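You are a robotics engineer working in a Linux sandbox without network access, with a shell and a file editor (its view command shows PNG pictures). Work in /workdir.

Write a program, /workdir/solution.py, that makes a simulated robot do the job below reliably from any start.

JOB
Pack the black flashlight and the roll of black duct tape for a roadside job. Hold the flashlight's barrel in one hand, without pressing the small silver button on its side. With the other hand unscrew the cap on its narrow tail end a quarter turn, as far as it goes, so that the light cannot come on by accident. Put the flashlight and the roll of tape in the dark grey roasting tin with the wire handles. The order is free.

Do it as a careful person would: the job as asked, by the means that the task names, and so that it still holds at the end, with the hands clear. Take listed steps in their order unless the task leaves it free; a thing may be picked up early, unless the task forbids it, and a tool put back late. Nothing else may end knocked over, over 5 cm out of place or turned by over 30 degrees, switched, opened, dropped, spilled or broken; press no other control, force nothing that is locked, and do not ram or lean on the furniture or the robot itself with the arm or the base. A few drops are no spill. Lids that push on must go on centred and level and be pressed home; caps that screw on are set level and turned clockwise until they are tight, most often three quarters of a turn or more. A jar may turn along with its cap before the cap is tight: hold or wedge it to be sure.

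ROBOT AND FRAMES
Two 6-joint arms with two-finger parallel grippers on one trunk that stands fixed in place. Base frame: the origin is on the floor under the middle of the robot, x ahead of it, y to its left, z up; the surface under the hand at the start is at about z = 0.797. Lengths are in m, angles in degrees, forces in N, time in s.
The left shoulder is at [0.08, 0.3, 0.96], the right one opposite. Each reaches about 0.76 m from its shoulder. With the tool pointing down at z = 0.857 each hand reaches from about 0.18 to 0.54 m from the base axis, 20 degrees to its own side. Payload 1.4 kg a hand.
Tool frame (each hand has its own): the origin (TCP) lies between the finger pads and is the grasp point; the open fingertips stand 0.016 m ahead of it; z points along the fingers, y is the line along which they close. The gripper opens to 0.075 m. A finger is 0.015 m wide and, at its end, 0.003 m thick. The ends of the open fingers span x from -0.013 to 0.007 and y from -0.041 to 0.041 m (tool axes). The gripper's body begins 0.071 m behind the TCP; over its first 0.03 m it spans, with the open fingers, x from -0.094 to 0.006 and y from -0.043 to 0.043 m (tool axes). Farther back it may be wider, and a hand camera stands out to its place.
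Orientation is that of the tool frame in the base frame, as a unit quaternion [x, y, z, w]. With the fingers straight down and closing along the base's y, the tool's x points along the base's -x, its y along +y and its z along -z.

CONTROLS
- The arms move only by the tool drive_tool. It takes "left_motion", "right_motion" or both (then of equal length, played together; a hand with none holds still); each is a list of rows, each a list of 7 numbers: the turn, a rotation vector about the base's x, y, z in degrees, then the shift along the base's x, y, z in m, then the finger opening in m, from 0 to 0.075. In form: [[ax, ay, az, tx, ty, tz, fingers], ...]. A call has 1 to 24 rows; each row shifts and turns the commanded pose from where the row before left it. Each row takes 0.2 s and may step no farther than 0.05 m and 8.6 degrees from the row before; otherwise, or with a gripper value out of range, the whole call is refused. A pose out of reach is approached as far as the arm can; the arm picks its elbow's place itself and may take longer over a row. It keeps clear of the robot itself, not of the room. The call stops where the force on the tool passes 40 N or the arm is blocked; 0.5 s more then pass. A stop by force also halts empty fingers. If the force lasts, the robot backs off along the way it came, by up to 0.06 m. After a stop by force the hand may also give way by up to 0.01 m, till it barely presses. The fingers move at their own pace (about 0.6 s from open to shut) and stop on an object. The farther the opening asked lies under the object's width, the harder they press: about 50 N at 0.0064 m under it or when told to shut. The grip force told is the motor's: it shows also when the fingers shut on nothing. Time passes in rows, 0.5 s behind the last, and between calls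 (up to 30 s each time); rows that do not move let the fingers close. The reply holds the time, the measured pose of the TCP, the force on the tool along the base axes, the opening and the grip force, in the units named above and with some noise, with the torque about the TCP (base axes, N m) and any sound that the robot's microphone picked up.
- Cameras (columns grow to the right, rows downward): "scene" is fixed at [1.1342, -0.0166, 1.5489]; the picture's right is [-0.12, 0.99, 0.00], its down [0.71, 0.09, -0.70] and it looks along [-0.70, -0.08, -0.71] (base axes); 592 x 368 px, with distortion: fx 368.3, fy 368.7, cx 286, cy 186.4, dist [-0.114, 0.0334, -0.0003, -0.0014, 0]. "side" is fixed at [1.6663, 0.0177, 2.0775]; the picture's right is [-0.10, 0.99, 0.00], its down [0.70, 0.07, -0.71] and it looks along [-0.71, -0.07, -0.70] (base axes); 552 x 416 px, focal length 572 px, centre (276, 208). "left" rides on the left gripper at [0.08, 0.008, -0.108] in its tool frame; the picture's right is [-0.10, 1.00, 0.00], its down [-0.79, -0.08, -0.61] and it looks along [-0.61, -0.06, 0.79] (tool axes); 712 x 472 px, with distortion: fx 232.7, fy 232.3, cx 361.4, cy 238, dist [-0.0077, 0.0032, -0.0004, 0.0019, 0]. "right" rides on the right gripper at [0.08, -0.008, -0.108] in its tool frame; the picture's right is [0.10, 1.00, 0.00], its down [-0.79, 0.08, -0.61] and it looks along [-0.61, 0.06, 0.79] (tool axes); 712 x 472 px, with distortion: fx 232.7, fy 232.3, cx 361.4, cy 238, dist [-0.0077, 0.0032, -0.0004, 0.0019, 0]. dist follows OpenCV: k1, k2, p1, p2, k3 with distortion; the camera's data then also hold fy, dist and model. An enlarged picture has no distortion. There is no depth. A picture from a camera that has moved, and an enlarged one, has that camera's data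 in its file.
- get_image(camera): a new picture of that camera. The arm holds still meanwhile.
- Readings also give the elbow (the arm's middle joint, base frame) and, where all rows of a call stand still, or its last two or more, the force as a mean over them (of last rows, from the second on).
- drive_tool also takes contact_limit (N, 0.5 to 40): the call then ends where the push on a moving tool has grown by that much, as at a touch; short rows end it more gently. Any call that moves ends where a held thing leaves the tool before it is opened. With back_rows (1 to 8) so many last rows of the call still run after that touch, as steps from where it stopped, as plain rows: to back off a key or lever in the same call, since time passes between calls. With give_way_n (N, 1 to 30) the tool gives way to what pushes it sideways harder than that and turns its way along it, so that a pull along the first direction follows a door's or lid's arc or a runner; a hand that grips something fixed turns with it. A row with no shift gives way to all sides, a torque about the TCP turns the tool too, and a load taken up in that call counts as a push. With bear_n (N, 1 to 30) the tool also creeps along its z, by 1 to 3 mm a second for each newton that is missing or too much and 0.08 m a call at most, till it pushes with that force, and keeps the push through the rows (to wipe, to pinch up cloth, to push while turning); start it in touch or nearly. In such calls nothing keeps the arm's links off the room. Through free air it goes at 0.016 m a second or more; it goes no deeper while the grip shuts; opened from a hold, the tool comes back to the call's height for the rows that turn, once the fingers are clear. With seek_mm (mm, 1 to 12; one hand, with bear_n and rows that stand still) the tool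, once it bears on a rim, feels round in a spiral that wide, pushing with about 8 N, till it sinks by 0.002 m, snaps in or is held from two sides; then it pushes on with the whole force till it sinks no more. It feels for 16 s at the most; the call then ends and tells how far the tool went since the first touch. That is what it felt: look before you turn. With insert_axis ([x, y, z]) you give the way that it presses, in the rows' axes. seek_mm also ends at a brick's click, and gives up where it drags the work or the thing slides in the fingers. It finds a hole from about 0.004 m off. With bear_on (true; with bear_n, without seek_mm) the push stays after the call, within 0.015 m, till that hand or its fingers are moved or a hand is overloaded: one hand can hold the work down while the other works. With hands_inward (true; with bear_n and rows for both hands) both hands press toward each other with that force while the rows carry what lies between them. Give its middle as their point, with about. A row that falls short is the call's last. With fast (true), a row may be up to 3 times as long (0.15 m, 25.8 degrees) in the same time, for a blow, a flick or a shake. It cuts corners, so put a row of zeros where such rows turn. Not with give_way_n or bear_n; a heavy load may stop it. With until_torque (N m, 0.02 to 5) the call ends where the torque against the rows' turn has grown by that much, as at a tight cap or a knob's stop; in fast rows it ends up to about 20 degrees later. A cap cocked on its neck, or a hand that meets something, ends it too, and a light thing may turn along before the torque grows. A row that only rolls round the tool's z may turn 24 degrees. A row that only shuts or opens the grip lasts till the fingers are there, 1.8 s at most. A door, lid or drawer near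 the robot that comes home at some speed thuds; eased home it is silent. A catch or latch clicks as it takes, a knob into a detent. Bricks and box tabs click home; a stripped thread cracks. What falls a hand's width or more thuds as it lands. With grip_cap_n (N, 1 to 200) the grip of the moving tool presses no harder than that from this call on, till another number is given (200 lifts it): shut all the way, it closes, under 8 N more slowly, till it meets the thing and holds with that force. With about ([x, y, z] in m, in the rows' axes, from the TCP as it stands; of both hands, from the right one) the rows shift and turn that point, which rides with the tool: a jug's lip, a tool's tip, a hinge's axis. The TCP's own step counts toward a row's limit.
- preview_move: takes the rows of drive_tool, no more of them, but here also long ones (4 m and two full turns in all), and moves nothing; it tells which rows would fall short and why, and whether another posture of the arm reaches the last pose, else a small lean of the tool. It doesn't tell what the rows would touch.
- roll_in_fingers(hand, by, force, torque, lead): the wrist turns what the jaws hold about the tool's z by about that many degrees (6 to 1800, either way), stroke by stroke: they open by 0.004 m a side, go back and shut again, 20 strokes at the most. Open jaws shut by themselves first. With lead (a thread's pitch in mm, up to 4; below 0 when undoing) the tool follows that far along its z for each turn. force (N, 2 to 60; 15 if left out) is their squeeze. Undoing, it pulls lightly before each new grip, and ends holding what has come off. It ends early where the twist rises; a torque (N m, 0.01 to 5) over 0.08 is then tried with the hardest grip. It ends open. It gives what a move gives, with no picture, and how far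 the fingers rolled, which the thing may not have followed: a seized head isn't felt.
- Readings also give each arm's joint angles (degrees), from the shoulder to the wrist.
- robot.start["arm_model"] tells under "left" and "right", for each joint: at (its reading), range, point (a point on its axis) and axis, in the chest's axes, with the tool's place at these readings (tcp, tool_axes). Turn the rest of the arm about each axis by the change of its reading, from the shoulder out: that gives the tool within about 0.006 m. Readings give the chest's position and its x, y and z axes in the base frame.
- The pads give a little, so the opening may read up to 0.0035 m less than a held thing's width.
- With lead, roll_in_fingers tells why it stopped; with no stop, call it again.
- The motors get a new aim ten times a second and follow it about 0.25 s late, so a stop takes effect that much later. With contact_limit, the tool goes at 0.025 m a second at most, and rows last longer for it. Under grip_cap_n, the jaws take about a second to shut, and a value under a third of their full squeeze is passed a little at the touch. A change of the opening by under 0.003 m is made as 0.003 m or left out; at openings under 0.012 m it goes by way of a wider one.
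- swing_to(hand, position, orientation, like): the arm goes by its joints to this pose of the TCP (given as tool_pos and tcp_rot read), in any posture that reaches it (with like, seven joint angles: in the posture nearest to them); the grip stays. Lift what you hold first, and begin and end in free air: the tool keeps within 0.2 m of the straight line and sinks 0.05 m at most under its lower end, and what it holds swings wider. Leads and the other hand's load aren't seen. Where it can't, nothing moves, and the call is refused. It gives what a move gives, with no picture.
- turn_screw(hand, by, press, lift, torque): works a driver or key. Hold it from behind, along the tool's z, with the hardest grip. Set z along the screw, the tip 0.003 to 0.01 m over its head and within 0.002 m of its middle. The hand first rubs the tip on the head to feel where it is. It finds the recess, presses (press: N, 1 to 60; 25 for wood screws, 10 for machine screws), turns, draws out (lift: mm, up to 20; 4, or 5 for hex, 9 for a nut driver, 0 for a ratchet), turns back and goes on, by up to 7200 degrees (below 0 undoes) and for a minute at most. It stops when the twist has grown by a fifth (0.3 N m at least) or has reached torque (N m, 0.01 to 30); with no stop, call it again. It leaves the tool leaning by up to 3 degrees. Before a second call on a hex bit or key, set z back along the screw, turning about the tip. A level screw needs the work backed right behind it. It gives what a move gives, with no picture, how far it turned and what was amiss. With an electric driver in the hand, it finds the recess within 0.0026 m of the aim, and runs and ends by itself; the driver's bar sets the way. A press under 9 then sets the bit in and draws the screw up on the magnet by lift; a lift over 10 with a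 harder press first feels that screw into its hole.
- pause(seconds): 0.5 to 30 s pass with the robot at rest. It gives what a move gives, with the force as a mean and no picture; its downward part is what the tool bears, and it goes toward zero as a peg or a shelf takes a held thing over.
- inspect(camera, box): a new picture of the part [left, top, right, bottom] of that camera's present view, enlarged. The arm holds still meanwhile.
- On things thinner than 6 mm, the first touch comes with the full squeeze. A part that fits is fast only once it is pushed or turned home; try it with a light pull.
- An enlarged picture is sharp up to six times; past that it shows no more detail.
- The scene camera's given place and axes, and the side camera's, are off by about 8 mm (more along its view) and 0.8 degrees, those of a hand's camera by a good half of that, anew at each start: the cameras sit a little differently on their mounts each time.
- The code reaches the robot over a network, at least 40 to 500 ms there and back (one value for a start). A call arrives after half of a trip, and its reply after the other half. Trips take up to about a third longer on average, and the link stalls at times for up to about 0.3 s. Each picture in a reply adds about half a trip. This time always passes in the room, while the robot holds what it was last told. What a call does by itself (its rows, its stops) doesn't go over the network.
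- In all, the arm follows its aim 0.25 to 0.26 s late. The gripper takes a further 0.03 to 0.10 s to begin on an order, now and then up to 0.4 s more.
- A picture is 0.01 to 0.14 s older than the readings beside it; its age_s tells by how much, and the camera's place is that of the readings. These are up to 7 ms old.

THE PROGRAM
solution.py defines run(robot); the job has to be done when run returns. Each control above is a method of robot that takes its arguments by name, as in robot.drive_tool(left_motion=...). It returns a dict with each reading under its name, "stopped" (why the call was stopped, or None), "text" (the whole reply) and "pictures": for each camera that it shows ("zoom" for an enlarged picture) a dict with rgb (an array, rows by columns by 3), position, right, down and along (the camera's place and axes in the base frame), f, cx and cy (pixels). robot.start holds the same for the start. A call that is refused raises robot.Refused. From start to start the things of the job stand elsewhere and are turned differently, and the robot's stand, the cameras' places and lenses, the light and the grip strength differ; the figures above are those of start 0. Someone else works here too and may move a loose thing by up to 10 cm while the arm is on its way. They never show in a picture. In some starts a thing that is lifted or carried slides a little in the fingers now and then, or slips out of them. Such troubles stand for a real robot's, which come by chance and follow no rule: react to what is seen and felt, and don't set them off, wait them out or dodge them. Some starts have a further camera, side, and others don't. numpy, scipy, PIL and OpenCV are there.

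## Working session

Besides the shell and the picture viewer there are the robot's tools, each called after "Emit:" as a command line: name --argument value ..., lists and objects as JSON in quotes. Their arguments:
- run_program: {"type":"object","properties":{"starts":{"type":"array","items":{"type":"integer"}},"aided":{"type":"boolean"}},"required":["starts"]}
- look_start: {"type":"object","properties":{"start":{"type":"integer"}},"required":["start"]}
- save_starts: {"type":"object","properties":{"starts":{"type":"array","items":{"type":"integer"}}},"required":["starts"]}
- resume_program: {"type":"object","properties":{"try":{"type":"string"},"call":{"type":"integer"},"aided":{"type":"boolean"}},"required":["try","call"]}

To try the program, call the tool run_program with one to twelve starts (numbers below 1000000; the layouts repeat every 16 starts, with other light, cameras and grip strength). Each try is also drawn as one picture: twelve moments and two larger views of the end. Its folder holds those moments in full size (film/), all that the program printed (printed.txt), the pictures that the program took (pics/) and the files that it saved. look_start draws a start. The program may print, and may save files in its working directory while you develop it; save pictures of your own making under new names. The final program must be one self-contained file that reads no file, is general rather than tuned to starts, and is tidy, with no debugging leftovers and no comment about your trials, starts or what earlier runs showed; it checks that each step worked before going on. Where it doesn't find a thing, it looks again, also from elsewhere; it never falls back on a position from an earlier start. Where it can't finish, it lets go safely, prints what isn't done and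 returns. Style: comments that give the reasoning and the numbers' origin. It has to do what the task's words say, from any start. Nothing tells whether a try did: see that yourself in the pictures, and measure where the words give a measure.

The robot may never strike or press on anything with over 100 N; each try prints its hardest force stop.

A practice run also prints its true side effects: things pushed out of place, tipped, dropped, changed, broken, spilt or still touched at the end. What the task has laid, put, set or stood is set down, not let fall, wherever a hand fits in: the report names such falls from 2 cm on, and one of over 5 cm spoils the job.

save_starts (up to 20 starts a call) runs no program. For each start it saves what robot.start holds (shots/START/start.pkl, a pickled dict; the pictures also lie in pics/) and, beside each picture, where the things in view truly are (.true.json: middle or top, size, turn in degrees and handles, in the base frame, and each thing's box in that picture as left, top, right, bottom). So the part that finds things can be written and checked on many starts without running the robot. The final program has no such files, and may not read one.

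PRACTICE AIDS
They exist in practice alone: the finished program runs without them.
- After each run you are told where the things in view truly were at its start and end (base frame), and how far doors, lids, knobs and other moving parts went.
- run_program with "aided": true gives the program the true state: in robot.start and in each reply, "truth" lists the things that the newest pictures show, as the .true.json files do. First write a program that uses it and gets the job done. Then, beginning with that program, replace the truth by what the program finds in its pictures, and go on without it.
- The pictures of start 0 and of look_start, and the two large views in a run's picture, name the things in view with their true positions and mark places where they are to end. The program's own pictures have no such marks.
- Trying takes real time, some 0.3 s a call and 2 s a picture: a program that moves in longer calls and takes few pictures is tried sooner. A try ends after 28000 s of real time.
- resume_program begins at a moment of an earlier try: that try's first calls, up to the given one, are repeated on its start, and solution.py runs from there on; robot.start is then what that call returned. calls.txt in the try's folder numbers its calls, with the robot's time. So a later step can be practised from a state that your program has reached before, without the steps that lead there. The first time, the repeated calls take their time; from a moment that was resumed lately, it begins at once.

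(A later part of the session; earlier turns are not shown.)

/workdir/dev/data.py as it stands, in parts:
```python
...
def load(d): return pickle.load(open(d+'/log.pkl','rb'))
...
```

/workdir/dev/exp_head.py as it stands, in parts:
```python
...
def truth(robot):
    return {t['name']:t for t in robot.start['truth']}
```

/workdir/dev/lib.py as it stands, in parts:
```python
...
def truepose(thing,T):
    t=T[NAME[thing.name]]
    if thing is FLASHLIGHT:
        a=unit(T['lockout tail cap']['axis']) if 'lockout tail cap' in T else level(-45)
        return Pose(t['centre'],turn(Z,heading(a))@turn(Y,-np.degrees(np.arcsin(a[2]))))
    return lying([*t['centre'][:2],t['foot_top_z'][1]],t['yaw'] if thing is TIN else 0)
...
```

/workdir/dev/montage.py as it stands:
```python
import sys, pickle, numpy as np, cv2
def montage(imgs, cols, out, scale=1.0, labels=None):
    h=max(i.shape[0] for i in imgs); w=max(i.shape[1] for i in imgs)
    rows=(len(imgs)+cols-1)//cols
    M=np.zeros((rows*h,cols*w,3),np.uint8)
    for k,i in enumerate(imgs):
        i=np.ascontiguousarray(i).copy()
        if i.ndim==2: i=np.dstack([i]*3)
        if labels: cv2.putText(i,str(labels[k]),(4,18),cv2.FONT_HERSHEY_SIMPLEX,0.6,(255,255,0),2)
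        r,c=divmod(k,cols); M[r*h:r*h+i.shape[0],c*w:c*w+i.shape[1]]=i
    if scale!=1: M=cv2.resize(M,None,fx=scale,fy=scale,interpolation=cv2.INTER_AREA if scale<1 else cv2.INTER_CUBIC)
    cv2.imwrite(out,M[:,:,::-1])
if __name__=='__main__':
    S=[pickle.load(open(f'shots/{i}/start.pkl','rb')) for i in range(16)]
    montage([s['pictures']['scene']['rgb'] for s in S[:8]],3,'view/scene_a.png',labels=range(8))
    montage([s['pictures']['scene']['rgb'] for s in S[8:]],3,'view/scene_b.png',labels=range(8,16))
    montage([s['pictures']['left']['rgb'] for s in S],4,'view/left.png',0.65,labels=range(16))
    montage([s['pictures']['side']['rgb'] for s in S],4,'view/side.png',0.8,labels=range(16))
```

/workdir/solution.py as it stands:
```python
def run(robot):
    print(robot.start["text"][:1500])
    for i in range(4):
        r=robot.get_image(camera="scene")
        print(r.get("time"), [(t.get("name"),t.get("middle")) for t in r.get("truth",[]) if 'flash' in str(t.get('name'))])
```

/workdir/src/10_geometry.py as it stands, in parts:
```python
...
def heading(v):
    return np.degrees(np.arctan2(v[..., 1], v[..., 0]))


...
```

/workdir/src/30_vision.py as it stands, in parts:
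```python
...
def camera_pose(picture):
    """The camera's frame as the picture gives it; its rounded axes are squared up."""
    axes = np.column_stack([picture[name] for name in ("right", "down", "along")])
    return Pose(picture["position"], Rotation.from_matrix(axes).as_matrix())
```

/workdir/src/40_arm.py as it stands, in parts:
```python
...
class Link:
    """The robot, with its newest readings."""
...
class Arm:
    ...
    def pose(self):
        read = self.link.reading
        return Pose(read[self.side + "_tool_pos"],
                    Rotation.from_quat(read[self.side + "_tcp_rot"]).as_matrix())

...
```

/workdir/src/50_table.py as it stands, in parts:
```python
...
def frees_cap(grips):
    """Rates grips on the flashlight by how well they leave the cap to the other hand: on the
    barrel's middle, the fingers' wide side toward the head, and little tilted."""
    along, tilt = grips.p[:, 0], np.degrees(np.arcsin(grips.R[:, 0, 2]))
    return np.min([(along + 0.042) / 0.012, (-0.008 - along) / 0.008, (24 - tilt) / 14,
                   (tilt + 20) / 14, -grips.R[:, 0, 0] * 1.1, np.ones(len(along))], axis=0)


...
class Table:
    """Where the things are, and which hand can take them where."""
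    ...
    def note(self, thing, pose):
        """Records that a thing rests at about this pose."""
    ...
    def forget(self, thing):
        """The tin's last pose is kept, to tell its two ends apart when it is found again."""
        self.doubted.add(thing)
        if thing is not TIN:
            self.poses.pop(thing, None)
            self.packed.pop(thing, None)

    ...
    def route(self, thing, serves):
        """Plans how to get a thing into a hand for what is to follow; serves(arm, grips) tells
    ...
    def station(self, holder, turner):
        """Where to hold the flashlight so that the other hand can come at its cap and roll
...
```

View /workdir/view/a108.png

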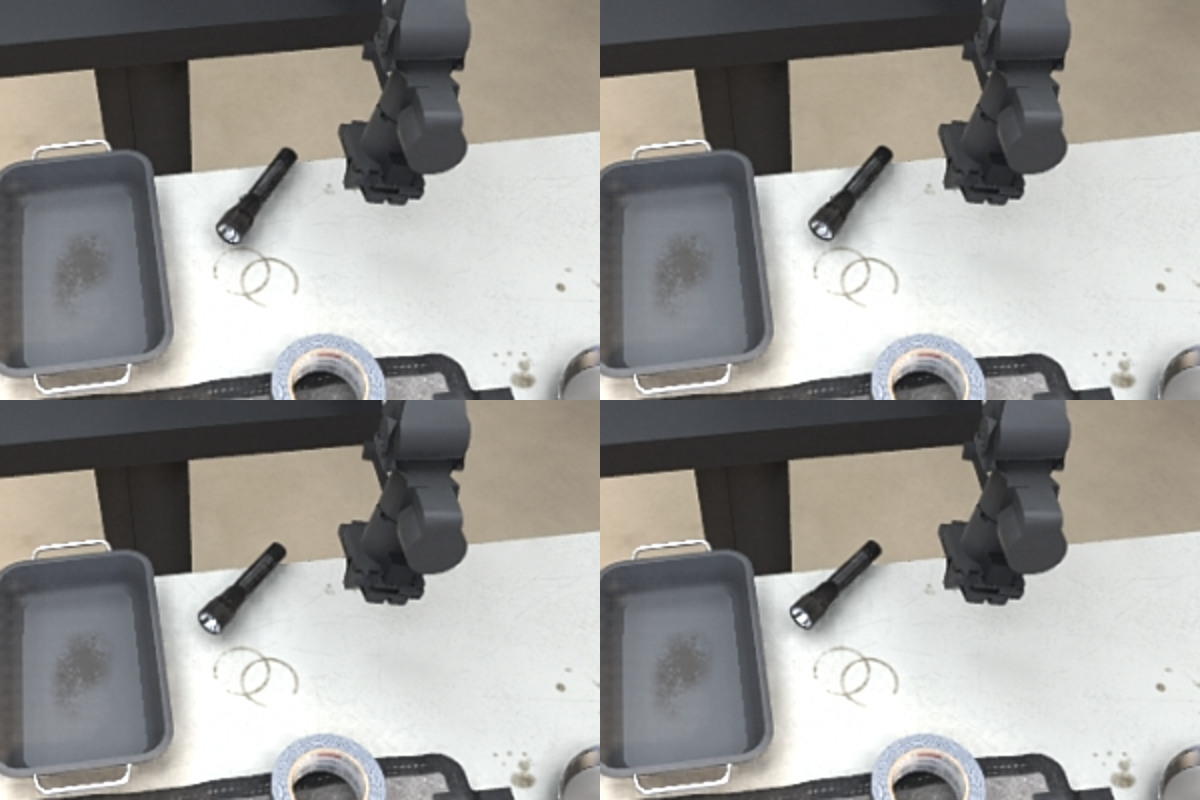

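```bash
cd /workdir; grep -l "flashlight slipped" runs/*/printed.txt runs/*/log.txt 2>/dev/null | sort -u; cat dev/rl.py | head -60; cat dev/proxy.py | head -90
```

```text
runs/017_start3/printed.txt
runs/020_start2/printed.txt
runs/022_start100/printed.txt
runs/023_start105/printed.txt
runs/023_start108/printed.txt
from lib import *
class Run:
    def __init__(s,name):
        s.D=load(glob.glob('/workdir/runs/'+name+'*')[0]); s.pics={e['n']:e for e in s.D['log']}
        st=s.D['start']; s.mount={}
        for side in('left','right'):
            v=View(st['pictures'][side]); t,q=v.search(Fingers(),[toolpose(st,side)],0.016,[0.006]*3+[0.6]*3,0.8)[0]; s.mount[side]=t.inv()@v.pose
    def view(s,n,hide=True):
        e=s.pics[n]; side=e['cam']; T=toolpose(e['read'],side); v=View(e['pic'],T@s.mount[side]); v.tool=T; v.w=e['read'][side+'_gripper_width']; v.pic=e['pic']; v.truth=e['truth']
        if hide: hide_hand(v,T,v.w)
        return v
    def fit(s,n,thing=None,k=0):
        f=[f for f in s.D['fits'] if f['n']==n and thing in(None,f['thing'])][k]; return Pose(*f['pose']),f['guess'] and Pose(*f['guess']),f
def hide_hand(v,T,w):
    for part in hand_parts(w): v.hide(T(part),0.002)
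def lines(im,v,P,up,col):
    px=(v.project(P)+0.5)*up-0.5
    cv2.polylines(im,[np.round(px*8).astype(np.int32)],False,col,1,cv2.LINE_AA,3)
def gam(im,g=0.6): return (255*(im/255.)**g).astype(np.uint8)


# ======== development only ========
import pickle as _pk, time as _tm, os as _os
np.set_printoptions(precision=4,suppress=True,linewidth=200)
_LOG=open('log.txt','w'); _os.makedirs('looks',exist_ok=True)
_pr=print
def log(*a): _pr(*a,file=_LOG,flush=True)
class Proxy:
    def __init__(s,robot):
        s._r=robot; s.start=robot.start; s.Refused=robot.Refused; s.log=[]; s.read=robot.start; s.tag=''; s.n=0; s.fits=[]
        s.truth={t['name']:t for t in robot.start.get('truth',[])}
        s.start0={k:v for k,v in robot.start.items() if k not in('text',)}
    def __getattr__(s,name):
        def call(**k):
            r=getattr(s._r,name)(**k)
            if name!='preview_move': s.n+=1
            for t in r.get('truth',[]): s.truth[t['name']]=t
            if 'left_tool_pos' in r: s.read=r
            rd={a:b for a,b in s.read.items() if a not in('pictures','truth','text','arm_model')}
            if r.get('pictures'):
                s.log.append(dict(n=s.n,tag=s.tag,cam=k.get('camera'),box=k.get('box'),pic=list(r['pictures'].values())[0],truth=dict(s.truth),read=rd))
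            elif 'left_tool_pos' in r:
                extra=[l for l in r['text'].splitlines() if not l.startswith(('time','left_','right_','chest','left joints','right joints'))]
                for h in('left','right'):
                    m=k.get(h+'_motion')
                    if m is None and k.get('hand')!=h: continue
                    t=np.sum(m,0) if m else np.zeros(7); o={a:b for a,b in k.items() if not a.endswith('_motion')}
                    cap=''
                    log(f"  #{s.n} {r['time']:.0f}s {h[0].upper()} {len(m or [])}x d{(t[3:6]*1000).round().astype(int)} r{t[:3].round().astype(int)} ->",(np.array(r[h+'_tool_pos'])*1000).round(1),'q',np.array(r[h+'_joint angles'])[[0,1,3,4,5,6]].round().astype(int),'F',np.array(r[h+'_wrist_force']).round().astype(int),'w',r[h+'_gripper_width'],round(r[h+'_finger_force']),o or '',extra or '',cap)
            return r
        return call
    def save(s): _pk.dump(dict(start=s.start0,log=s.log,fits=s.fits),open('log.pkl','wb'))
_P=[None]
_vi=View.__init__
def _init(self,picture,pose=None):
    _vi(self,picture,pose); self.rgb=picture['rgb']; self.n=_P[0].n; self.im=None
View.__init__=_init
def _wrapv(name):
    f=getattr(View,name)
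    def g(self,thing,*a,**k):
        t0=_tm.process_time(); res=f(self,thing,*a,**k); pose,q=res[0] if name=='find' else res
        txt=('Z' if self.focal[0]>620 or not np.any(self.dist) and self.focal[0]<500 else '')+'%s #%d %s q=%.2f %.1fs'%(name,self.n,thing.name,q,_tm.process_time()-t0)
        _P[0].fits.append(dict(n=self.n,how=name,thing=thing.name,q=q,cam=(self.pose.p,self.pose.R),pose=pose and (pose.p,pose.R),guess=(a[0].p,a[0].R) if name=='track' else None,args=a[1:] if name=='track' else a[:2],covers=getattr(thing,'covers',None),shown=np.packbits(self.shown)))
        if pose is not None:
            txt+=' p%s h%.0f t%.0f'%((pose.p*1000).round().astype(int),heading(pose.R[:,0]),np.degrees(np.arccos(np.clip(pose.R[2,2],-1,1))))
            if name=='track': d=a[0].inv()@pose; txt+=' off%s rot%s'%(((pose.p-a[0].p)*1000).round(1),rotvec(d.R).round(1))
            t=_P[0].truth.get({'flashlight':'flashlight','tape':'duct tape roll','tin':'roasting tin'}[thing.name])
            if t: txt+=' true%s'%(np.array(t['centre'])*1000).round().astype(int)+(' y%.0f'%t['yaw'] if thing is TIN else ' cap%.1f'%_P[0].truth.get('lockout tail cap',{}).get('now',-1) if thing.name=='flashlight' else ' tilt%s'%t.get('tilt',0))
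            if self.im is None: self.im=self.rgb.copy()
            m=self.shown==0; im=self.im
            for p in self.trace(thing,pose,0.004)[1]:
                if np.abs(p).max()<3000: cv2.circle(im,tuple(int(round(v)) for v in p*8),7,(0,255,0) if q>0.55 else (255,0,0),-1,cv2.LINE_AA,3)
            im=im.copy(); im[m]=(im[m]*0.8+np.array([30,0,30])).astype(np.uint8)
            cv2.putText(im,'#%d %s %.2f'%(self.n,thing.name,q),(5,20),0,0.6,(255,255,0),2); cv2.imwrite('looks/%03d.jpg'%self.n,im[...,::-1])
        log(' ',txt); return res
    setattr(View,name,g)
_wrapv('track'); _wrapv('find')
def _wrapj(name):
    f=getattr(Job,name)
    def g(self,*a,**k):
        _P[0].tag=name; log('==',name,*[getattr(x,'name',getattr(x,'side','')) for x in a],'#%d'%_P[0].n); return f(self,*a,**k)
    setattr(Job,name,g)
for _n in('pick','lay','release','haul','unscrew','twist','survey','recover','pack','lay_in_tin','look_in_tin'):
    if hasattr(Job,_n): _wrapj(_n)
_rt=Table.route
def _route(self,thing,serves):
    r=_rt(self,thing,serves); log('-- route',thing.name,'%.2f'%r[0],r[1].side,'pick' if r[2] else 'held','relay' if r[3] else 'direct',r[1].load and ('held',(r[1].held.inv().p*1000).round(1),rotvec(r[1].held.inv().R@tool_axes(0).T).round(0))); return r
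Table.route=_route
_aim=Job.aim
def _aim2(self,arm,inside):
    goal=_aim(self,arm,inside); T=_P[0].truth; nm={'flashlight':'flashlight','tape':'duct tape roll'}[arm.load.name]
    if nm in T:
        tin=T['roasting tin']; ax=turn(Z,tin['yaw']); ax=ax@turn(Z,180*(dot(ax[:,0],self.table.poses[TIN].R[:,0])<0))
        true=np.array(T[nm]['centre'])+(0.0245*Z if arm.load is TAPE else 0); mv=(goal@arm.held).p-(arm.pose@arm.held).p
        want=np.array(tin['centre'])+0.025*Z+ax@inside.p
        log('  AIM',arm.load.name,'error',((true+mv-want)*1000).round(),'move',(mv*1000).round(),'turn',rotvec(goal.R@arm.pose.R.T).round(),'inside',(inside.p*1000).round())
    return goal
Job.aim=_aim2
```

```bash
cd /workdir; for f in runs/*/log.txt; do if grep -q "left the tool" $f; then echo "=== $f"; grep -n -B1 "left the tool" $f | cut -c1-210; fi; done | head -80
```

```text
=== runs/012_start0/log.txt
28-  #40 154s R 1x d[0 0 0] r[0 0 0] -> [415.6  39.2 994.1] q [ 32  14 108  12  67 103] F [-3 -1  1] T [0.01, 0.01, -0.03] w 0.0249 6 {'grip_cap_n': 3}  90.0
29:  #41 157s R 6x d[0 0 0] r[ -9 -17  16] -> [414.7  39.7 995.3] q [ 32  16 103  16  68  78] F [0 0 0] T [0.03, 0.01, 0.02] w 0.0 17  ['stopped in row 6 (right hand): the held thing left the tool; the commande
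--
32-  #45 163s R 1x d[0 0 0] r[0 0 0] -> [415.6  39.6 991.1] q [ 32  15 108  12  68 103] F [2 2 0] T [0.02, -0.05, 0.01] w 0.025 5 {'grip_cap_n': 6}  90.0
33:  #46 165s R 6x d[0 0 0] r[ -9 -17  16] -> [413.4  40.5 995.4] q [ 32  15 106  14  68  90] F [ 1  0 -1] T [-0.02, 0.0, 0.01] w 0.0 10  ['stopped in row 4 (right hand): the held thing left the tool; the comma
=== runs/016_start3/log.txt
245-  #208 301s R 4x d[ 0  0 44] r[ 1 -1  0] -> [483.4 101.5 922.3] q [ 48  58  36  56 116  40] F [8 8 0] w 0.0222 54   
246:  #209 304s R 16x d[  55 -302   -4] r[ 7 17 92] -> [517.6 -32.8 953.1] q [ 30  60  21  78  85 -17] F [-1  0  2] w 0.0 38  ["right hand out of reach, approached as far as the arm can: row 8 (row 8: the arm c
=== runs/017_start3/log.txt
35-  #27 43s L 5x d[ 0  0 41] r[0 0 0] -> [496.1 203.  834.5] q [ 14  52  62  64  88 -29] F [-5  2 -5] w 0.0241 54   
36:  #28 45s L 4x d[ 6 -2 19] r[-1 -2  0] -> [505.5 200.4 859.4] q [ 14  51  58  66  88 -29] F [ 0  0 -2] w 0.0 42  ['stopped in row 4 (left hand): the held thing left the tool; the commanded pose is now the me
--
353-== lay right #293
354:  #294 452s R 4x d[ 0  0 51] r[ 1 -1  0] -> [468.4 153.9 922.4] q [48 58 38 45 88 -2] F [0 0 0] w 0.0 42  ['stopped in row 4 (right hand): the held thing left the tool; the commanded pose is now the measure
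=== runs/018_start9/log.txt
285-== lay_in_tin right #241
286:  #242 309s R 4x d[ 0  0 46] r[0 0 0] -> [544.1  42.7 934. ] q [ 39  56  39  50 110  28] F [-1 -1  0] w 0.0 45  ['stopped in row 4 (right hand): the held thing left the tool; the commanded pose is now the m
--
318-== lay_in_tin right #266
319:  #267 347s R 4x d[ 0  0 65] r[0 0 0] -> [543.4  29.8 950.7] q [ 38  55  36  55 110  30] F [0 0 0] w 0.0 40  ['stopped in row 4 (right hand): the held thing left the tool; the commanded pose is now the meas
=== runs/020_start2/log.txt
130-  #107 165s R 1x d[0 0 0] r[0 0 0] -> [457.3   1.5 819.3] q [ 38  61  48  67  81 -62] F [-8 -7  0] w 0.0241 50 {'grip_cap_n': 200.0}  
131:  #108 167s R 5x d[ 0  0 36] r[0 0 0] -> [460.8   1.6 858.2] q [ 38  61  39  76  80 -63] F [4 3 1] w 0.0 38  ['stopped in row 5 (right hand): the held thing left the tool; the commanded pose is now the meas
--
172-== lay right  #139
173:  #140 223s R 1x d[ 0  0 20] r[0 0 0] -> [464.5   8.1 885.6] q [ 39  59  37  76  81 -61] F [1 1 1] w 0.0 39  ['stopped in row 1 (right hand): the held thing left the tool; the commanded pose is now the meas
```

```bash
cd /workdir; cat > dev/x1.py <<'E'
import numpy as np
MODE=__MODE__
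def fl(r):
    for t in r.get("truth",[]):
        if t['name']=='flashlight': return np.round(np.array(t['centre'])*1000).astype(int)
def run(robot):
    r=robot.drive_tool(left_motion=[[0,0,0,0,0,0,0.0]],**({'grip_cap_n':MODE['cap']} if 'cap' in MODE else {}))
    print(r['time'],r['left_tool_pos'],r['left_gripper_width'],r['left_finger_force'],fl(robot.get_image(camera='scene')))
    for rows in MODE['moves']:
        r=robot.drive_tool(left_motion=[list(x)+[0.0] for x in rows])
        print(r['time'],r['left_tool_pos'],r['left_gripper_width'],r['left_finger_force'],r['stopped'],fl(robot.get_image(camera='scene')))
        if r['left_gripper_width']<0.01: break
    for i in range(5):
        r=robot.pause(seconds=0.5); print(r['time'],fl(robot.get_image(camera='scene')))
E
sed 's/__MODE__/dict(moves=[[(0,0,6,-0.003,-0.003,0.003)]*3]*6)/' dev/x1.py > solution.py
```

```text
(no output)
```

Emit:
resume_program --try "023_start108" --call 32 --aided true

```text
start 108: the program ran to its end; ended at 63 s after 16 calls; force stops 0; side effects: flashlight was dropped, not set down; flashlight was let fall 5 cm into its place; picture: runs/025_start108/film.png
truly, at the start (base frame, m): flashlight middle [0.522, 0.238, 0.814], turned 45.0 degrees; lockout tail cap middle [0.466, 0.294, 0.81], turned to -0.0 degrees (shut 0.0, open 90.0); roasting tin middle [0.521, -0.101, 0.822], turned -179.0 degrees; duct tape roll middle [0.72, 0.15, 0.824], turned -90.0 degrees; near second captive bolt middle [0.784, -0.368, 0.842], slid to -0.0 (shut 0.0, open 0.01); near left captive bolt middle [0.792, -0.227, 0.847], slid to -0.0 (shut 0.0, open 0.01); rail bolt middle [0.82, -0.347, 0.853], turned -90.0 degrees; steel parts dish middle [0.79, 0.46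, 0.818], turned -90.0 degrees; port gasket middle [0.831, -0.288, 0.869], turned -90.0 degrees
truly, at the end (base frame, m): flashlight middle [0.506, 0.31, 0.814], turned -91.0 degrees; lockout tail cap middle [0.426, 0.304, 0.81], turned to 0.0 degrees (shut 0.0, open 90.0); roasting tin middle [0.521, -0.101, 0.822], turned -179.0 degrees; duct tape roll middle [0.72, 0.15, 0.824], turned -90.0 degrees; flashlight button middle [0.526, 0.298, 0.807], slid to -0.0 (shut 0.0, open 0.002); trim clip tool middle [0.836, 0.048, 0.813], turned -90.0 degrees; steel parts dish middle [0.79, 0.46, 0.818], turned -90.0 degrees
truly, parts that move: lockout tail cap turns from 0 (shut) to 90 (open) degrees: -0 at the start, -0 to -0 on the way, 0 at the end; near second captive bolt slides from 0 (shut) to 10 (open) mm: -0 at the start, -0 to -0 on the way, -0 at the end; near left captive bolt slides from 0 (shut) to 10 (open) mm: -0 at the start, -0 to -0 on the way, -0 at the end; flashlight button slides from 0 (shut) to 2 (open) mm: -0 at the start, -0 to -0 on the way, -0 at the end
52.5 [0.5049, 0.2554, 0.8564] 0.024 59.1 [521 238 855]
54.0 [0.4962, 0.2475, 0.8632] 0.024 58.9 None [518 238 861]
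56.0 [0.4898, 0.2392, 0.8772] 0.0 45.0 stopped in row 3 (left hand): the held thing left the tool; the commanded pose is now the measured one [507 306 814]
57.3 [506 310 814]
58.5 [506 310 814]
59.8 [506 310 814]
61.0 [506 310 814]
62.3 [506 310 814]
```

```bash
cd /workdir; cat > dev/x1.py <<'E'
import numpy as np
MODE=__MODE__
def run(robot):
    if 'cap' in MODE: r=robot.drive_tool(left_motion=[[0,0,0,0,0,0,0.0]],grip_cap_n=MODE['cap']); print(r['left_gripper_width'],r['left_finger_force'])
    for rows in MODE['moves']:
        r=robot.drive_tool(left_motion=[list(x)+[0.0] for x in rows])
        print(r['time'],r['left_tool_pos'],r['left_gripper_width'],r['left_finger_force'],r['stopped'])
        if r['left_gripper_width']<0.01: break
    robot.pause(seconds=6)
E
sed 's/__MODE__/dict(cap=15,moves=[[(0,0,6,-0.003,-0.003,0.003)]*12]*2)/' dev/x1.py > solution.py
```

```text
(no output)
```

Emit:
resume_program --try "023_start108" --call 32

```text
start 108: the program ran to its end; ended at 65 s after 4 calls; force stops 0; side effects: flashlight was let fall 5 cm into its place; picture: runs/026_start108/film.png
truly, at the start (base frame, m): flashlight middle [0.522, 0.238, 0.814], turned 45.0 degrees; lockout tail cap middle [0.466, 0.294, 0.81], turned to -0.0 degrees (shut 0.0, open 90.0); roasting tin middle [0.521, -0.101, 0.822], turned -179.0 degrees; duct tape roll middle [0.72, 0.15, 0.824], turned -90.0 degrees; near second captive bolt middle [0.784, -0.368, 0.842], slid to -0.0 (shut 0.0, open 0.01); near left captive bolt middle [0.792, -0.227, 0.847], slid to -0.0 (shut 0.0, open 0.01); rail bolt middle [0.82, -0.347, 0.853], turned -90.0 degrees; steel parts dish middle [0.79, 0.46, 0.818], turned -90.0 degrees; port gasket middle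 [0.831, -0.288, 0.869], turned -90.0 degrees
truly, at the end (base frame, m): flashlight middle [0.512, 0.242, 0.814], turned 75.0 degrees; lockout tail cap middle [0.435, 0.263, 0.81], turned to 0.0 degrees (shut 0.0, open 90.0); roasting tin middle [0.521, -0.101, 0.822], turned -179.0 degrees; duct tape roll middle [0.72, 0.15, 0.824], turned -90.0 degrees; flashlight button middle [0.529, 0.238, 0.831], slid to -0.0 (shut 0.0, open 0.002); trim clip tool middle [0.836, 0.048, 0.813], turned -90.0 degrees; steel parts dish middle [0.79, 0.46, 0.818], turned -90.0 degrees
truly, parts that move: lockout tail cap turns from 0 (shut) to 90 (open) degrees: -0 at the start, -0 to -0 on the way, 0 at the end; near second captive bolt slides from 0 (shut) to 10 (open) mm: -0 at the start, -0 to -0 on the way, -0 at the end; near left captive bolt slides from 0 (shut) to 10 (open) mm: -0 at the start, -0 to -0 on the way, -0 at the end; flashlight button slides from 0 (shut) to 2 (open) mm: -0 at the start, -0 to -0 on the way, -0 at the end
0.0242 18.8
55.1 [0.491, 0.2387, 0.8818] 0.0125 0.1 stopped in row 7 (left hand): the held thing left the tool; the commanded pose is now the measured one
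58.1 [0.4571, 0.2036, 0.9092] 0.0 45.0 None
```

```bash
cd /workdir; sed -i 's/if r\[.left_gripper_width.\]<0.01: break/if r["stopped"]: break/' dev/x1.py; sed 's/__MODE__/dict(moves=[[(0,0,6,-0.003,-0.003,0.003)]*12]*2)/' dev/x1.py > solution.py
```

```text
(no output)
```

Emit:
resume_program --try "023_start108" --call 32

```text
start 108: the program ran to its end; ended at 61 s after 2 calls; force stops 0; side effects: flashlight was let fall 5 cm into its place; picture: runs/027_start108/film.png
truly, at the start (base frame, m): flashlight middle [0.522, 0.238, 0.814], turned 45.0 degrees; lockout tail cap middle [0.466, 0.294, 0.81], turned to -0.0 degrees (shut 0.0, open 90.0); roasting tin middle [0.521, -0.101, 0.822], turned -179.0 degrees; duct tape roll middle [0.72, 0.15, 0.824], turned -90.0 degrees; near second captive bolt middle [0.784, -0.368, 0.842], slid to -0.0 (shut 0.0, open 0.01); near left captive bolt middle [0.792, -0.227, 0.847], slid to -0.0 (shut 0.0, open 0.01); rail bolt middle [0.82, -0.347, 0.853], turned -90.0 degrees; steel parts dish middle [0.79, 0.46, 0.818], turned -90.0 degrees; port gasket middle [0.831, -0.288, 0.869], turned -90.0 degrees
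truly, at the end (base frame, m): flashlight middle [0.514, 0.322, 0.814], turned 103.0 degrees; lockout tail cap middle [0.434, 0.321, 0.81], turned to 0.0 degrees (shut 0.0, open 90.0); roasting tin middle [0.521, -0.101, 0.822], turned -179.0 degrees; duct tape roll middle [0.72, 0.15, 0.824], turned -90.0 degrees; flashlight button middle [0.532, 0.307, 0.819], slid to -0.0 (shut 0.0, open 0.002); trim clip tool middle [0.836, 0.048, 0.813], turned -90.0 degrees; steel parts dish middle [0.79, 0.46, 0.818], turned -90.0 degrees
truly, parts that move: lockout tail cap turns from 0 (shut) to 90 (open) degrees: -0 at the start, -0 to -0 on the way, 0 at the end; near second captive bolt slides from 0 (shut) to 10 (open) mm: -0 at the start, -0 to -0 on the way, -0 at the end; near left captive bolt slides from 0 (shut) to 10 (open) mm: -0 at the start, -0 to -0 on the way, -0 at the end; flashlight button slides from 0 (shut) to 2 (open) mm: -0 at the start, -0 to -0 on the way, -0 at the end
54.1 [0.4878, 0.2353, 0.8844] 0.0 45.5 stopped in row 8 (left hand): the held thing left the tool; the commanded pose is now the measured one
```

```bash
cd /workdir; sed 's/__MODE__/dict(cap=15,moves=[[(-2.5,0,6,-0.004,-0.005,0.004)]*12]*2)/' dev/x1.py > solution.py
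```

```text
(no output)
```

Emit:
resume_program --try "023_start108" --call 32

```text
start 108: the program ran to its end; ended at 62 s after 3 calls; force stops 0; side effects: flashlight was dropped, not set down; flashlight was let fall 5 cm into its place; picture: runs/028_start108/film.png
truly, at the start (base frame, m): flashlight middle [0.522, 0.238, 0.814], turned 45.0 degrees; lockout tail cap middle [0.466, 0.294, 0.81], turned to -0.0 degrees (shut 0.0, open 90.0); roasting tin middle [0.521, -0.101, 0.822], turned -179.0 degrees; duct tape roll middle [0.72, 0.15, 0.824], turned -90.0 degrees; near second captive bolt middle [0.784, -0.368, 0.842], slid to -0.0 (shut 0.0, open 0.01); near left captive bolt middle [0.792, -0.227, 0.847], slid to -0.0 (shut 0.0, open 0.01); rail bolt middle [0.82, -0.347, 0.853], turned -90.0 degrees; steel parts dish middle [0.79, 0.46, 0.818], turned -90.0 degrees; port gasket middle [0.831, -0.288, 0.869], turned -90.0 degrees
truly, at the end (base frame, m): flashlight middle [0.461, 0.165, 0.814], turned -44.0 degrees; lockout tail cap middle [0.404, 0.221, 0.81], turned to 0.0 degrees (shut 0.0, open 90.0); roasting tin middle [0.521, -0.101, 0.822], turned -179.0 degrees; duct tape roll middle [0.72, 0.15, 0.824], turned -90.0 degrees; flashlight button middle [0.485, 0.164, 0.815], slid to -0.0 (shut 0.0, open 0.002); trim clip tool middle [0.836, 0.048, 0.813], turned -90.0 degrees; steel parts dish middle [0.79, 0.46, 0.818], turned -90.0 degrees
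truly, parts that move: lockout tail cap turns from 0 (shut) to 90 (open) degrees: -0 at the start, -0 to -0 on the way, 0 at the end; near second captive bolt slides from 0 (shut) to 10 (open) mm: -0 at the start, -0 to -0 on the way, -0 at the end; near left captive bolt slides from 0 (shut) to 10 (open) mm: -0 at the start, -0 to -0 on the way, -0 at the end; flashlight button slides from 0 (shut) to 2 (open) mm: -0 at the start, -0 to -0 on the way, -0 at the end
0.0242 18.8
55.6 [0.4896, 0.2311, 0.8826] 0.0 0.1 stopped in row 5 (left hand): the held thing left the tool; the commanded pose is now the measured one
```

```bash
cd /workdir; sed 's/__MODE__/dict(moves=[[(-2.5,0,6,-0.004,-0.005,0.004)]*12]*2)/' dev/x1.py > solution.py
```

```text
(no output)
```

Emit:
resume_program --try "023_start108" --call 32

```text
start 108: the program ran to its end; ended at 60 s after 2 calls; force stops 0; side effects: flashlight was dropped, not set down; flashlight was let fall 5 cm into its place; picture: runs/029_start108/film.png
truly, at the start (base frame, m): flashlight middle [0.522, 0.238, 0.814], turned 45.0 degrees; lockout tail cap middle [0.466, 0.294, 0.81], turned to -0.0 degrees (shut 0.0, open 90.0); roasting tin middle [0.521, -0.101, 0.822], turned -179.0 degrees; duct tape roll middle [0.72, 0.15, 0.824], turned -90.0 degrees; near second captive bolt middle [0.784, -0.368, 0.842], slid to -0.0 (shut 0.0, open 0.01); near left captive bolt middle [0.792, -0.227, 0.847], slid to -0.0 (shut 0.0, open 0.01); rail bolt middle [0.82, -0.347, 0.853], turned -90.0 degrees; steel parts dish middle [0.79, 0.46, 0.818], turned -90.0 degrees; port gasket middle [0.831, -0.288, 0.869], turned -90.0 degrees
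truly, at the end (base frame, m): flashlight middle [0.466, 0.175, 0.814], turned -128.0 degrees; lockout tail cap middle [0.406, 0.229, 0.81], turned to 0.0 degrees (shut 0.0, open 90.0); roasting tin middle [0.521, -0.101, 0.822], turned -179.0 degrees; duct tape roll middle [0.72, 0.15, 0.824], turned -90.0 degrees; flashlight button middle [0.488, 0.172, 0.806], slid to -0.0 (shut 0.0, open 0.002); trim clip tool middle [0.836, 0.048, 0.813], turned -90.0 degrees; steel parts dish middle [0.79, 0.46, 0.818], turned -90.0 degrees
truly, parts that move: lockout tail cap turns from 0 (shut) to 90 (open) degrees: -0 at the start, -0 to -0 on the way, 0 at the end; near second captive bolt slides from 0 (shut) to 10 (open) mm: -0 at the start, -0 to -0 on the way, -0 at the end; near left captive bolt slides from 0 (shut) to 10 (open) mm: -0 at the start, -0 to -0 on the way, -0 at the end; flashlight button slides from 0 (shut) to 2 (open) mm: -0 at the start, -0 to -0 on the way, -0 at the end
53.2 [0.4892, 0.2304, 0.8843] 0.0 45.5 stopped in row 5 (left hand): the held thing left the tool; the commanded pose is now the measured one
```

```bash
cd /workdir; cat dev/lib.py; cat dev/sub.py; cat src/10_geometry.py | sed -n 1,100p; ls dev; ls shots | tr '\n' ' '
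```

```text
import sys,glob,pickle,time,json
sys.path.insert(0,'/workdir/dev')
for _f in sorted(glob.glob('/workdir/src/*.py')): exec(compile(open(_f).read(),_f,'exec'))
from data import *
from scipy.spatial import cKDTree
np.set_printoptions(precision=4,suppress=True,linewidth=200)
NAME={'flashlight':'flashlight','tape':'duct tape roll','tin':'roasting tin'}
def truepose(thing,T):
    t=T[NAME[thing.name]]
    if thing is FLASHLIGHT:
        a=unit(T['lockout tail cap']['axis']) if 'lockout tail cap' in T else level(-45)
        return Pose(t['centre'],turn(Z,heading(a))@turn(Y,-np.degrees(np.arcsin(a[2]))))
    return lying([*t['centre'][:2],t['foot_top_z'][1]],t['yaw'] if thing is TIN else 0)
def toolpose(r,side): return Pose(r[side+'_tool_pos'],Rotation.from_quat(r[side+'_tcp_rot']).as_matrix())
def draw(pic,view,items,up=1,dbg=False):
    im=cv2.resize(pic['rgb'],None,fx=up,fy=up,interpolation=cv2.INTER_CUBIC).copy()
    m=cv2.resize(view.shown,None,fx=up,fy=up,interpolation=cv2.INTER_NEAREST)==0
    im[m]=(im[m]*0.7+np.array([60,0,60])).astype(np.uint8)
    for thing,pose,col in items:
        _,px,n,k=view.trace(thing,pose,0.003)
        for p in px:
            if np.abs(p).max()<3000: cv2.circle(im,tuple(int(round(v)) for v in ((p+0.5)*up-0.5)*8),8,col,-1,cv2.LINE_AA,3)
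    if dbg and hasattr(view,'debug'):
        for p,n,f,t,o in zip(*view.debug):
            cv2.line(im,tuple(int(v) for v in (p+0.5)*up),tuple(int(v) for v in (p+n*6*max(t,.2)+0.5)*up),(0,255,0) if o and t>.25 else (255,0,0),1)
    return im
def wrap(d): return (d+180.)%360-180
def lying(p,yaw): return Pose(p,turn(Z,yaw))
S0=pickle.load(open('/workdir/shots/0/start.pkl','rb'))
KIN={s:Kinematics(S0['arm_model'][s],np.array(S0['chest position'])) for s in('left','right')}
def sub(p,*pairs):
    p='/workdir/src/'+p; s=open(p).read()
    for a,b in pairs:
        if isinstance(a,tuple): i=s.index(a[0]); j=s.index(a[1],i) if a[1] else len(s); s=s[:i]+b+s[j:]
        else: assert s.count(a)==1,(s.count(a),a); s=s.replace(a,b)
    open(p,'w').write(s)
import itertools
from collections import Counter
from functools import partial

import cv2
import numpy as np
from scipy.spatial.transform import Rotation

X, Y, Z = np.eye(3)


# ---------------------------------------------------------------- geometry

def norm(v):
    return np.linalg.norm(v, axis=-1)


def unit(v):
    return np.asarray(v, float) / norm(v)[..., None]


def dot(a, b):
    return (a * b).sum(axis=-1)


def turn(axis, degrees):
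    return cv2.Rodrigues(unit(axis) * np.radians(degrees))[0]


def rotvec(R):
    """The turn R as a rotation vector in degrees."""
    return np.degrees(Rotation.from_matrix(R).as_rotvec())


def heading(v):
    return np.degrees(np.arctan2(v[..., 1], v[..., 0]))


def level(degrees):
    """The level unit vector with this heading."""
    angle = np.radians(degrees)
    return np.stack([np.cos(angle), np.sin(angle), 0.0 * angle], axis=-1)


class Pose:
    """A frame, or an array of frames: origin p and axes (the columns of R) in the parent."""

    def __init__(self, p=(0.0, 0.0, 0.0), R=np.eye(3)):
        self.p, self.R = np.asarray(p, float), np.asarray(R, float)

    def __matmul__(self, other):
        return Pose(self.p + (self.R @ other.p[..., None])[..., 0], self.R @ other.R)

    def __call__(self, points):
        """Points of this frame in the parent's."""
        return points @ np.swapaxes(self.R, -1, -2) + (
            self.p if np.ndim(points) == 1 else self.p[..., None, :])

    def __getitem__(self, index):
        return Pose(self.p[index], self.R[index])

    def inv(self):
        back = np.swapaxes(self.R, -1, -2)
        return Pose(-(back @ self.p[..., None])[..., 0], back)

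    def shifted(self, by):
        return Pose(self.p + by, self.R)

    def turned(self, axis, degrees):
        """Turned in place about an axis of the parent frame."""
        return Pose(self.p, turn(axis, degrees) @ self.R)

    def nudged(self, d):
        """Shifted by d[:3] and turned by d[3:] (radians), both in its own axes."""
        return self @ Pose(d[:3], cv2.Rodrigues(np.asarray(d[3:], float))[0])


def stack(poses):
    poses = list(poses)
    return Pose(np.reshape([pose.p for pose in poses], (-1, 3)),
                np.reshape([pose.R for pose in poses], (-1, 3, 3)))


def apart(a, b):
    """How far two poses differ, in m: a turn counts as the way of a point 0.1 m off its axis."""
    return norm(a.p - b.p) + 0.1 * np.radians(norm(rotvec(a.R @ b.R.T)))


def tool_axes(azimuth, tilt=0.0):
    """Fingers down and then raised by `tilt` toward `azimuth`. They close level, and the
    hand's camera trails behind them."""
    return turn(Z, azimuth) @ turn(Y, -tilt) @ np.diag([-1.0, 1.0, -1.0])


# -------------------------------------------------------------- kinematics

class Kinematics:
    """Closed-form model of one arm; its lengths are taken from robot.start["arm_model"].

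    The joints are: turret, shoulder, elbow, wrist pitch, wrist yaw, roll. The first four
build.sh
c1.py
cam.py
data.py
e1.py
e2.py
e3.py
e4.py
e5.py
exp_head.py
fing.py
fing2.py
kin.py
lib.py
lk.py
m.py
meas.py
meas2.py
meas3.py
mk.sh
montage.py
pk.py
proxy.py
rl.py
st.py
st2.py
sub.py
t1.py
t10.py
t11.py
t12.py
t13.py
t14.py
t15.py
t16.py
t17.py
t18.py
t19.py
t2.py
t20.py
t21.py
t22.py
t23.py
t24.py
t25.py
t26.py
t27.py
t28.py
t29.py
t3.py
t4.py
t5.py
t6.py
t7.py
t8.py
t9.py
tinref.pkl
tins.pkl
tins2.pkl
top.py
x1.py
0 1 10 11 12 13 14 15 2 3 32 33 34 35 36 37 38 39 4 40 41 42 43 44 45 46 47 48 49 5 50 51 6 7 8 9 
```

```bash
cd /workdir; cat src/00_head.py; cat src/30_vision.py
```

```text
"""Locks out a flashlight and packs it, with a roll of duct tape, in a roasting tin.

The left hand takes the flashlight by its barrel, behind the button, and the right hand turns
the tail cap until it feels the stop. Then the flashlight and the tape are laid in the tin. A
thing that no hand can both take and place is first drawn nearer, or laid down for the other.

There is no depth and the arms' readings are up to 6 degrees off, so things are found by fitting
their outlines to the pictures, and each last approach is made by what one picture shows of
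both sides: fingers and thing, or load and tin. After a setback the job goes on from a new look.

Lengths are in m and angles in degrees, unless a comment says otherwise.
"""



# ------------------------------------------------------------------ vision

class View:
    """A picture with its camera, whose frame has x to the right and y down."""

    def __init__(self, picture, pose=None):
        self.pose = pose or camera_pose(picture)
        self.focal = np.array([picture["f"], picture.get("fy", picture["f"])])
        self.centre = np.array([picture["cx"], picture["cy"]])
        self.dist = picture.get("dist", np.zeros(5))
        rgb = picture["rgb"].astype(np.float32)
        # Brightness and blueness, kept for each blur that is asked for.
        self.layers = {0: np.dstack([rgb.mean(axis=2), rgb[..., 2] - rgb[..., 0]])}
        self.size = np.array(rgb.shape[1::-1])
        self.shown = np.ones(rgb.shape[:2], np.uint8)

    def project(self, points):
        """Pixels of points in the base frame; what is behind the camera lands far outside."""
        local = (points - self.pose.p) @ self.pose.R
        x, y = np.clip(local[..., :2] / np.maximum(local[..., 2:], 1e-4), -3, 3).T
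        k1, k2, p1, p2, k3 = self.dist
        r2 = x * x + y * y
        held = np.minimum(r2, 3.5)          # the polynomial folds back beyond the picture
        gain = 1 + held * (k1 + held * (k2 + held * k3))
        bent = np.stack([x * gain + 2 * p1 * x * y + p2 * (r2 + 2 * x * x),
                         y * gain + 2 * p2 * x * y + p1 * (r2 + 2 * y * y)])
        return bent.T * self.focal + self.centre

    def scale(self, points):
        """Pixels per metre at these points."""
        return self.focal[0] / np.maximum((points - self.pose.p) @ self.pose.R[:, 2], 0.03)

    def hide(self, cloud, margin):
        """Marks what a convex body covers, so that nothing is expected to show there."""
        hull = cv2.convexHull(np.round(self.project(cloud)).astype(np.int32))
        cv2.fillConvexPoly(self.shown, hull, 0)
        cv2.polylines(self.shown, [hull], True, 0, int(2 * margin * self.scale(cloud).min()) + 1)

    def sees(self, pixels):
        """Which pixels lie in the picture and are not hidden."""
        inside = ((pixels > 2) & (pixels < self.size - 3)).all(axis=-1)
        at = np.where(inside[..., None], pixels, 0).astype(int)
        return inside & (self.shown[at[..., 1], at[..., 0]] > 0)

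    def faces(self, pose):
        """Whether a thing shows its top. Seen edge on, its outline would fit any dark line."""
        return dot(unit(self.pose.p - pose.p), pose.R[:, 2]) > 0.3

    def contrast(self, pixels, across, kinds, blur):
        """How well the change from pixels - across to pixels + across fits each kind of edge:
        as a share of the brightness there (1 is a clear edge), and as it is."""
        blur = round(max(blur, 0.5) * 2) / 2
        if blur not in self.layers:
            self.layers[blur] = cv2.GaussianBlur(self.layers[0], (0, 0), blur)
        inner, outer = (cv2.remap(self.layers[blur], (pixels + way).astype(np.float32), None,
                                  cv2.INTER_LINEAR, borderMode=cv2.BORDER_REPLICATE)
                        for way in (-across, across))
        change = ((outer[..., 0] - inner[..., 0]) * kinds[:, :1].astype(np.float32)
                  + (outer[..., 1] - inner[..., 1]) * kinds[:, 1:].astype(np.float32))
        # 12 grey levels are added, so that the grain in black areas doesn't count as edges.
        return change / ((inner[..., 0] + outer[..., 0]) / 2 + 12), change

    def trace(self, thing, pose, step):
        """A thing's outline: its points (own frame), their pixels, outward normals, kinds."""
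        points, ways, kinds = thing.outline(pose.inv()(self.pose.p), step)
        pixels = self.project(pose(points))
        ahead = self.project(pose(points + 1e-4 * ways)) - pixels + 1e-9
        return points, pixels, unit(ahead[:, ::-1] * [-1, 1]), kinds

    def sweep(self, thing, pose, reach):
        """Slides the thing across the view by up to `reach` (m) and scores its outline.
        Gives the best score and the pose that goes with it."""
        points, pixels, normals, kinds = self.trace(thing, pose, 0.009)
        scales = self.scale(pose(points))[:, None]
        near = (np.abs(pixels - self.size / 2) < self.size / 2 + reach * scales).all(axis=1)
        if near.sum() < 8:
            return 0.0, pose
        line = np.linspace(-reach, reach, 2 * int(np.ceil(reach / (0.8 * thing.gap))) + 1)
        shifts = box(line, line, [0])[:, :2].astype(np.float32)
        pixels, normals, scales = (np.float32(part[near, None]) for part in (pixels, normals, scales))
        places = pixels + shifts * scales
        clear = self.contrast(places, normals * thing.gap * scales, kinds[near],
                              0.35 * thing.gap * np.median(scales))[0]
        seen = self.sees(places)
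        scores = (np.tanh(clear) * seen).sum(axis=0) / (seen.sum(axis=0) + 0.2 * len(points))
        best = scores.argmax()
        return scores[best], pose.shifted(self.pose.R[:, :2] @ shifts[best])

    def fit(self, thing, pose, prior, spread, least):
        """Draws the outline onto the picture's edges by robust least squares. `spread` tells
        how far (m, degrees; own axes) the pose may lie from `prior`. Gives the pose and its
        quality: the share of the outline in view that sits on a clear edge, marked down
        where less than the share `least` of the whole outline is in view."""
        for reach in np.maximum(thing.gap * np.array([1.3, 1.0, 0.7, 0.5, 0.3, 0.3]), 0.0015):
            points, pixels, normals, kinds = self.trace(thing, pose, 0.003)
            seen = self.sees(pixels)
            if seen.sum() < 12:
                return pose, 0.0
            points, pixels, normals, kinds = points[seen], pixels[seen], normals[seen], kinds[seen]
            scale = np.median(self.scale(pose(points)))
            span = max(2.5, reach * scale)
            width = max(1.0, span / 6)
            line = np.linspace(-span, span, 31)
            clear, change = self.contrast(pixels[:, None] + normals[:, None] * line[:, None],
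                                          normals[:, None] * 1.5 * width, kinds, 0.7 * width)
            peak = (change[:, 1:-1] >= change[:, :-2]) & (change[:, 1:-1] > change[:, 2:])
            worth = np.tanh(clear[:, 1:-1] / 1.5) * peak * (1 - 0.6 * (line[1:-1] / span) ** 2)
            rows, best = np.arange(len(points)), worth.argmax(axis=1) + 1
            before, at, after = (change[rows, best + i] for i in (-1, 0, 1))
            found = line[best] + (line[1] - line[0]) * np.clip(
                (after - before) / np.maximum(2 * (2 * at - before - after), 1e-6), -0.5, 0.5)
            trust = np.clip(clear[rows, best] * peak[rows, best - 1], 0.0, 1.0)
            slopes = np.column_stack([((self.project(pose.nudged(1e-4 * d)(points)) - pixels)
                                       * normals).sum(axis=1) / 1e-4 for d in np.eye(6)])
            off = offset(prior, pose)
            # Neighbouring points err alike, so each counts as if it were 0.8 mm or 1.5 px off.
            noise, step = max(1.5, 0.0008 * scale), np.zeros(6)
            for leeway in (1.0, 0.5, 0.3, 0.3):
                miss = (found - slopes @ step) / max(0.7, leeway * span)
                weighted = slopes.T * trust / (1 + miss ** 2) ** 2 / noise ** 2
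                step = np.linalg.solve(weighted @ slopes + np.diag(spread ** -2.0),
                                       weighted @ found - off / spread ** 2)
            pose = pose.nudged(step)
        on = np.abs(found - slopes @ step) < max(1.0, 0.001 * scale)
        return pose, min(1.0, seen.mean() / least) * np.mean(on * np.minimum(1.0, 2.0 * trust))

    def search(self, thing, seeds, reach, spread, least, prior=None):
        """Sweeps from each seed and fits the best few results that differ. Gives their poses
        and qualities, the likeliest first. Without a prior, each is held to its own seed."""
        spread = np.r_[spread[:3], np.radians(spread[3:])]
        swept = sorted(((*self.sweep(thing, seed, reach), seed) for seed in seeds),
                       key=lambda found: -found[0])
        fits, taken = [], []
        for score, pose, seed in swept:
            if len(taken) == 8 or score <= 0.6 * swept[0][0]:
                break
            pixels = self.project(pose(np.array([0.06 * X, -0.06 * X])))
            same = 1.5 * thing.gap * self.scale(pose.p)
            if all(np.abs(pixels - other).max() > same for other in taken):
                taken.append(pixels)
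                for _ in range(2):          # from far off, one fit may end beside the edges
                    pose, quality = self.fit(thing, pose, prior or seed, spread, least)
                    odd = min(0.01 * norm(offset(prior or seed, pose) / spread) ** 2, 0.15)
                    fits.append((quality + 0.5 * score - odd, pose, quality))
        return [fit[1:] for fit in sorted(fits, key=lambda fit: -fit[0])] or [(None, 0.0)]

    def find(self, thing, spread, least, among=None, leaning=False):
        """Searches the table within the arms' reach at all headings. among(places) tells how
        far places lie outside the part that is to be searched."""
        step = np.clip(0.15 * norm(self.pose.p - [0.55, 0.0, TABLE]), 0.05, 0.13)
        places = box(np.arange(0.36, 0.9, step), np.arange(-0.55, 0.56, step), [TABLE])
        if among:
            places = places[among(places) < 0.7 * step]
        # Under 180 px/m the flashlight is not even 5 px wide.
        places = places[self.sees(self.project(places)) & (self.scale(places) > 180)]
        poses = ([thing.grounded(Pose(R=turn(Z, yaw) @ turn(Y, tilt))) for tilt, yaw in thing.leans]
                 if leaning else [thing.lying((0.0, 0.0), yaw) for yaw in thing.yaws])
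        seeds = [pose.shifted(place * [1, 1, 0]) for place in places for pose in poses]
        fits = self.search(thing, filter(self.faces, seeds), 0.55 * step, spread, least)
        return [(pose, quality * (pose is not None and self.faces(pose))) for pose, quality in fits]

    def track(self, thing, guess, spread, least, reach=None):
        """Searches round a guess: 2.5 times its height's spread along the line of sight, as
        far or by `reach` sideways, and up to 10 degrees in heading."""
        ray, deep = unit(guess.p - self.pose.p), max(0.012, 2.5 * spread[2])
        yaws = np.linspace(-1, 1, 5) * min(10, 1.5 * spread[5]) if len(thing.yaws) > 1 else [0]
        depths = np.linspace(-deep, deep, 2 * max(3, int(deep / (2.5 * thing.gap))) + 1)
        seeds = [(guess @ Pose(R=turn(Z, yaw))).shifted(ray * depth)
                 for yaw in yaws for depth in depths]
        return self.search(thing, seeds, reach or deep, spread, least, guess)[0]

    def rim(self, tin, height, spread):
        """A tin's outline may settle on the wrong edge of its lip, and then lies 0.03 m off
        along the line of sight. This matches it in detail, from the height expected."""
        ray = tin.p - self.pose.p
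        guess = tin.shifted(ray * (height - tin.p[2]) / ray[2])
        return self.track(Rim(), guess, [*spread[:5], 1.5], 0.45, 0.014)

    def frame(self, thing, pose, spare):
        """The box of pixels that holds a thing, with so many metres to spare."""
        pixels, spare = self.project(pose(np.vstack(thing.parts))), spare * self.scale(pose.p)
        return np.r_[np.clip(pixels.min(axis=0) - spare, 0, self.size - 20),
                     np.clip(pixels.max(axis=0) + spare, 20, self.size)]


def offset(prior, pose):
    """From one pose to another, in its own axes (m, radians)."""
    step = prior.inv() @ pose
    return np.r_[step.p, np.radians(rotvec(step.R))]


def camera_pose(picture):
    """The camera's frame as the picture gives it; its rounded axes are squared up."""
    axes = np.column_stack([picture[name] for name in ("right", "down", "along")])
    return Pose(picture["position"], Rotation.from_matrix(axes).as_matrix())
```

```bash
cd /workdir; cat dev/data.py | head -30; cat > dev/t30.py <<'E'
from lib import *
class FR:
    def __init__(s,st): s.start=st; s.Refused=Exception
def make(n):
    st=pickle.load(open(f'/workdir/shots/{n}/start.pkl','rb')); T=truth(n) if 'truth' in globals() else None
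    link=Link(FR(st)); arms=[Arm(link,s,{}) for s in('left','right')]
    for a in arms: a.mount=a.pose.inv()@camera_pose(st['pictures'][a.side])
    tb=Table(arms)
    for th in (TIN,TAPE,FLASHLIGHT): tb.note(th,truepose(th,T))
    return tb,arms
if __name__=='__main__':
  for n in range(16):
    tb,(L,R)=make(n); f0=tb.poses[FLASHLIGHT]
    sc,arm,tool,relay=tb.route(FLASHLIGHT,lambda arm,g:frees_cap(g)-2.0*(arm is R))
    L.load=FLASHLIGHT; L.held=(f0.inv()@tool).inv() if not relay else FLASHLIGHT.grips[5].inv(); tb.forget(FLASHLIGHT)
    st,s=tb.station(L,R); li=st@L.held
    print(n,'fl',f0.p[:2].round(2),int(heading(f0.R[:,0])),'tin',tb.poses[TIN].p[:2].round(2),arm.side,'relay' if relay else 'direct','| station',st.p.round(2),'head',int(heading(li.R[:,0])),'dip',int(np.degrees(np.arcsin(-li.R[2,0]))),'z',st.R[:,2].round(2),'score %.2f'%s)
E
cd dev; python3 t30.py
```

```text
import pickle, sys, numpy as np, glob
sys.path.insert(0,'/workdir/dev')
from montage import montage
def load(d): return pickle.load(open(d+'/log.pkl','rb'))
def pick(D,tag,cam=None,zoom=None):
    return [e for e in D['log'] if e['tag']==tag and (cam is None or e['cam']==cam) and (zoom is None or (e['box'] is not None)==zoom)]Traceback (most recent call last):
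  File "/workdir/dev/t30.py", line 13, in <module>
    tb,(L,R)=make(n); f0=tb.poses[FLASHLIGHT]
             ~~~~^^^
  File "/workdir/dev/t30.py", line 9, in make
    for th in (TIN,TAPE,FLASHLIGHT): tb.note(th,truepose(th,T))
                                                ~~~~~~~~^^^^^^
  File "/workdir/dev/lib.py", line 9, in truepose
    t=T[NAME[thing.name]]
      ~^^^^^^^^^^^^^^^^^^
TypeError: 'NoneType' object is not subscriptable
```

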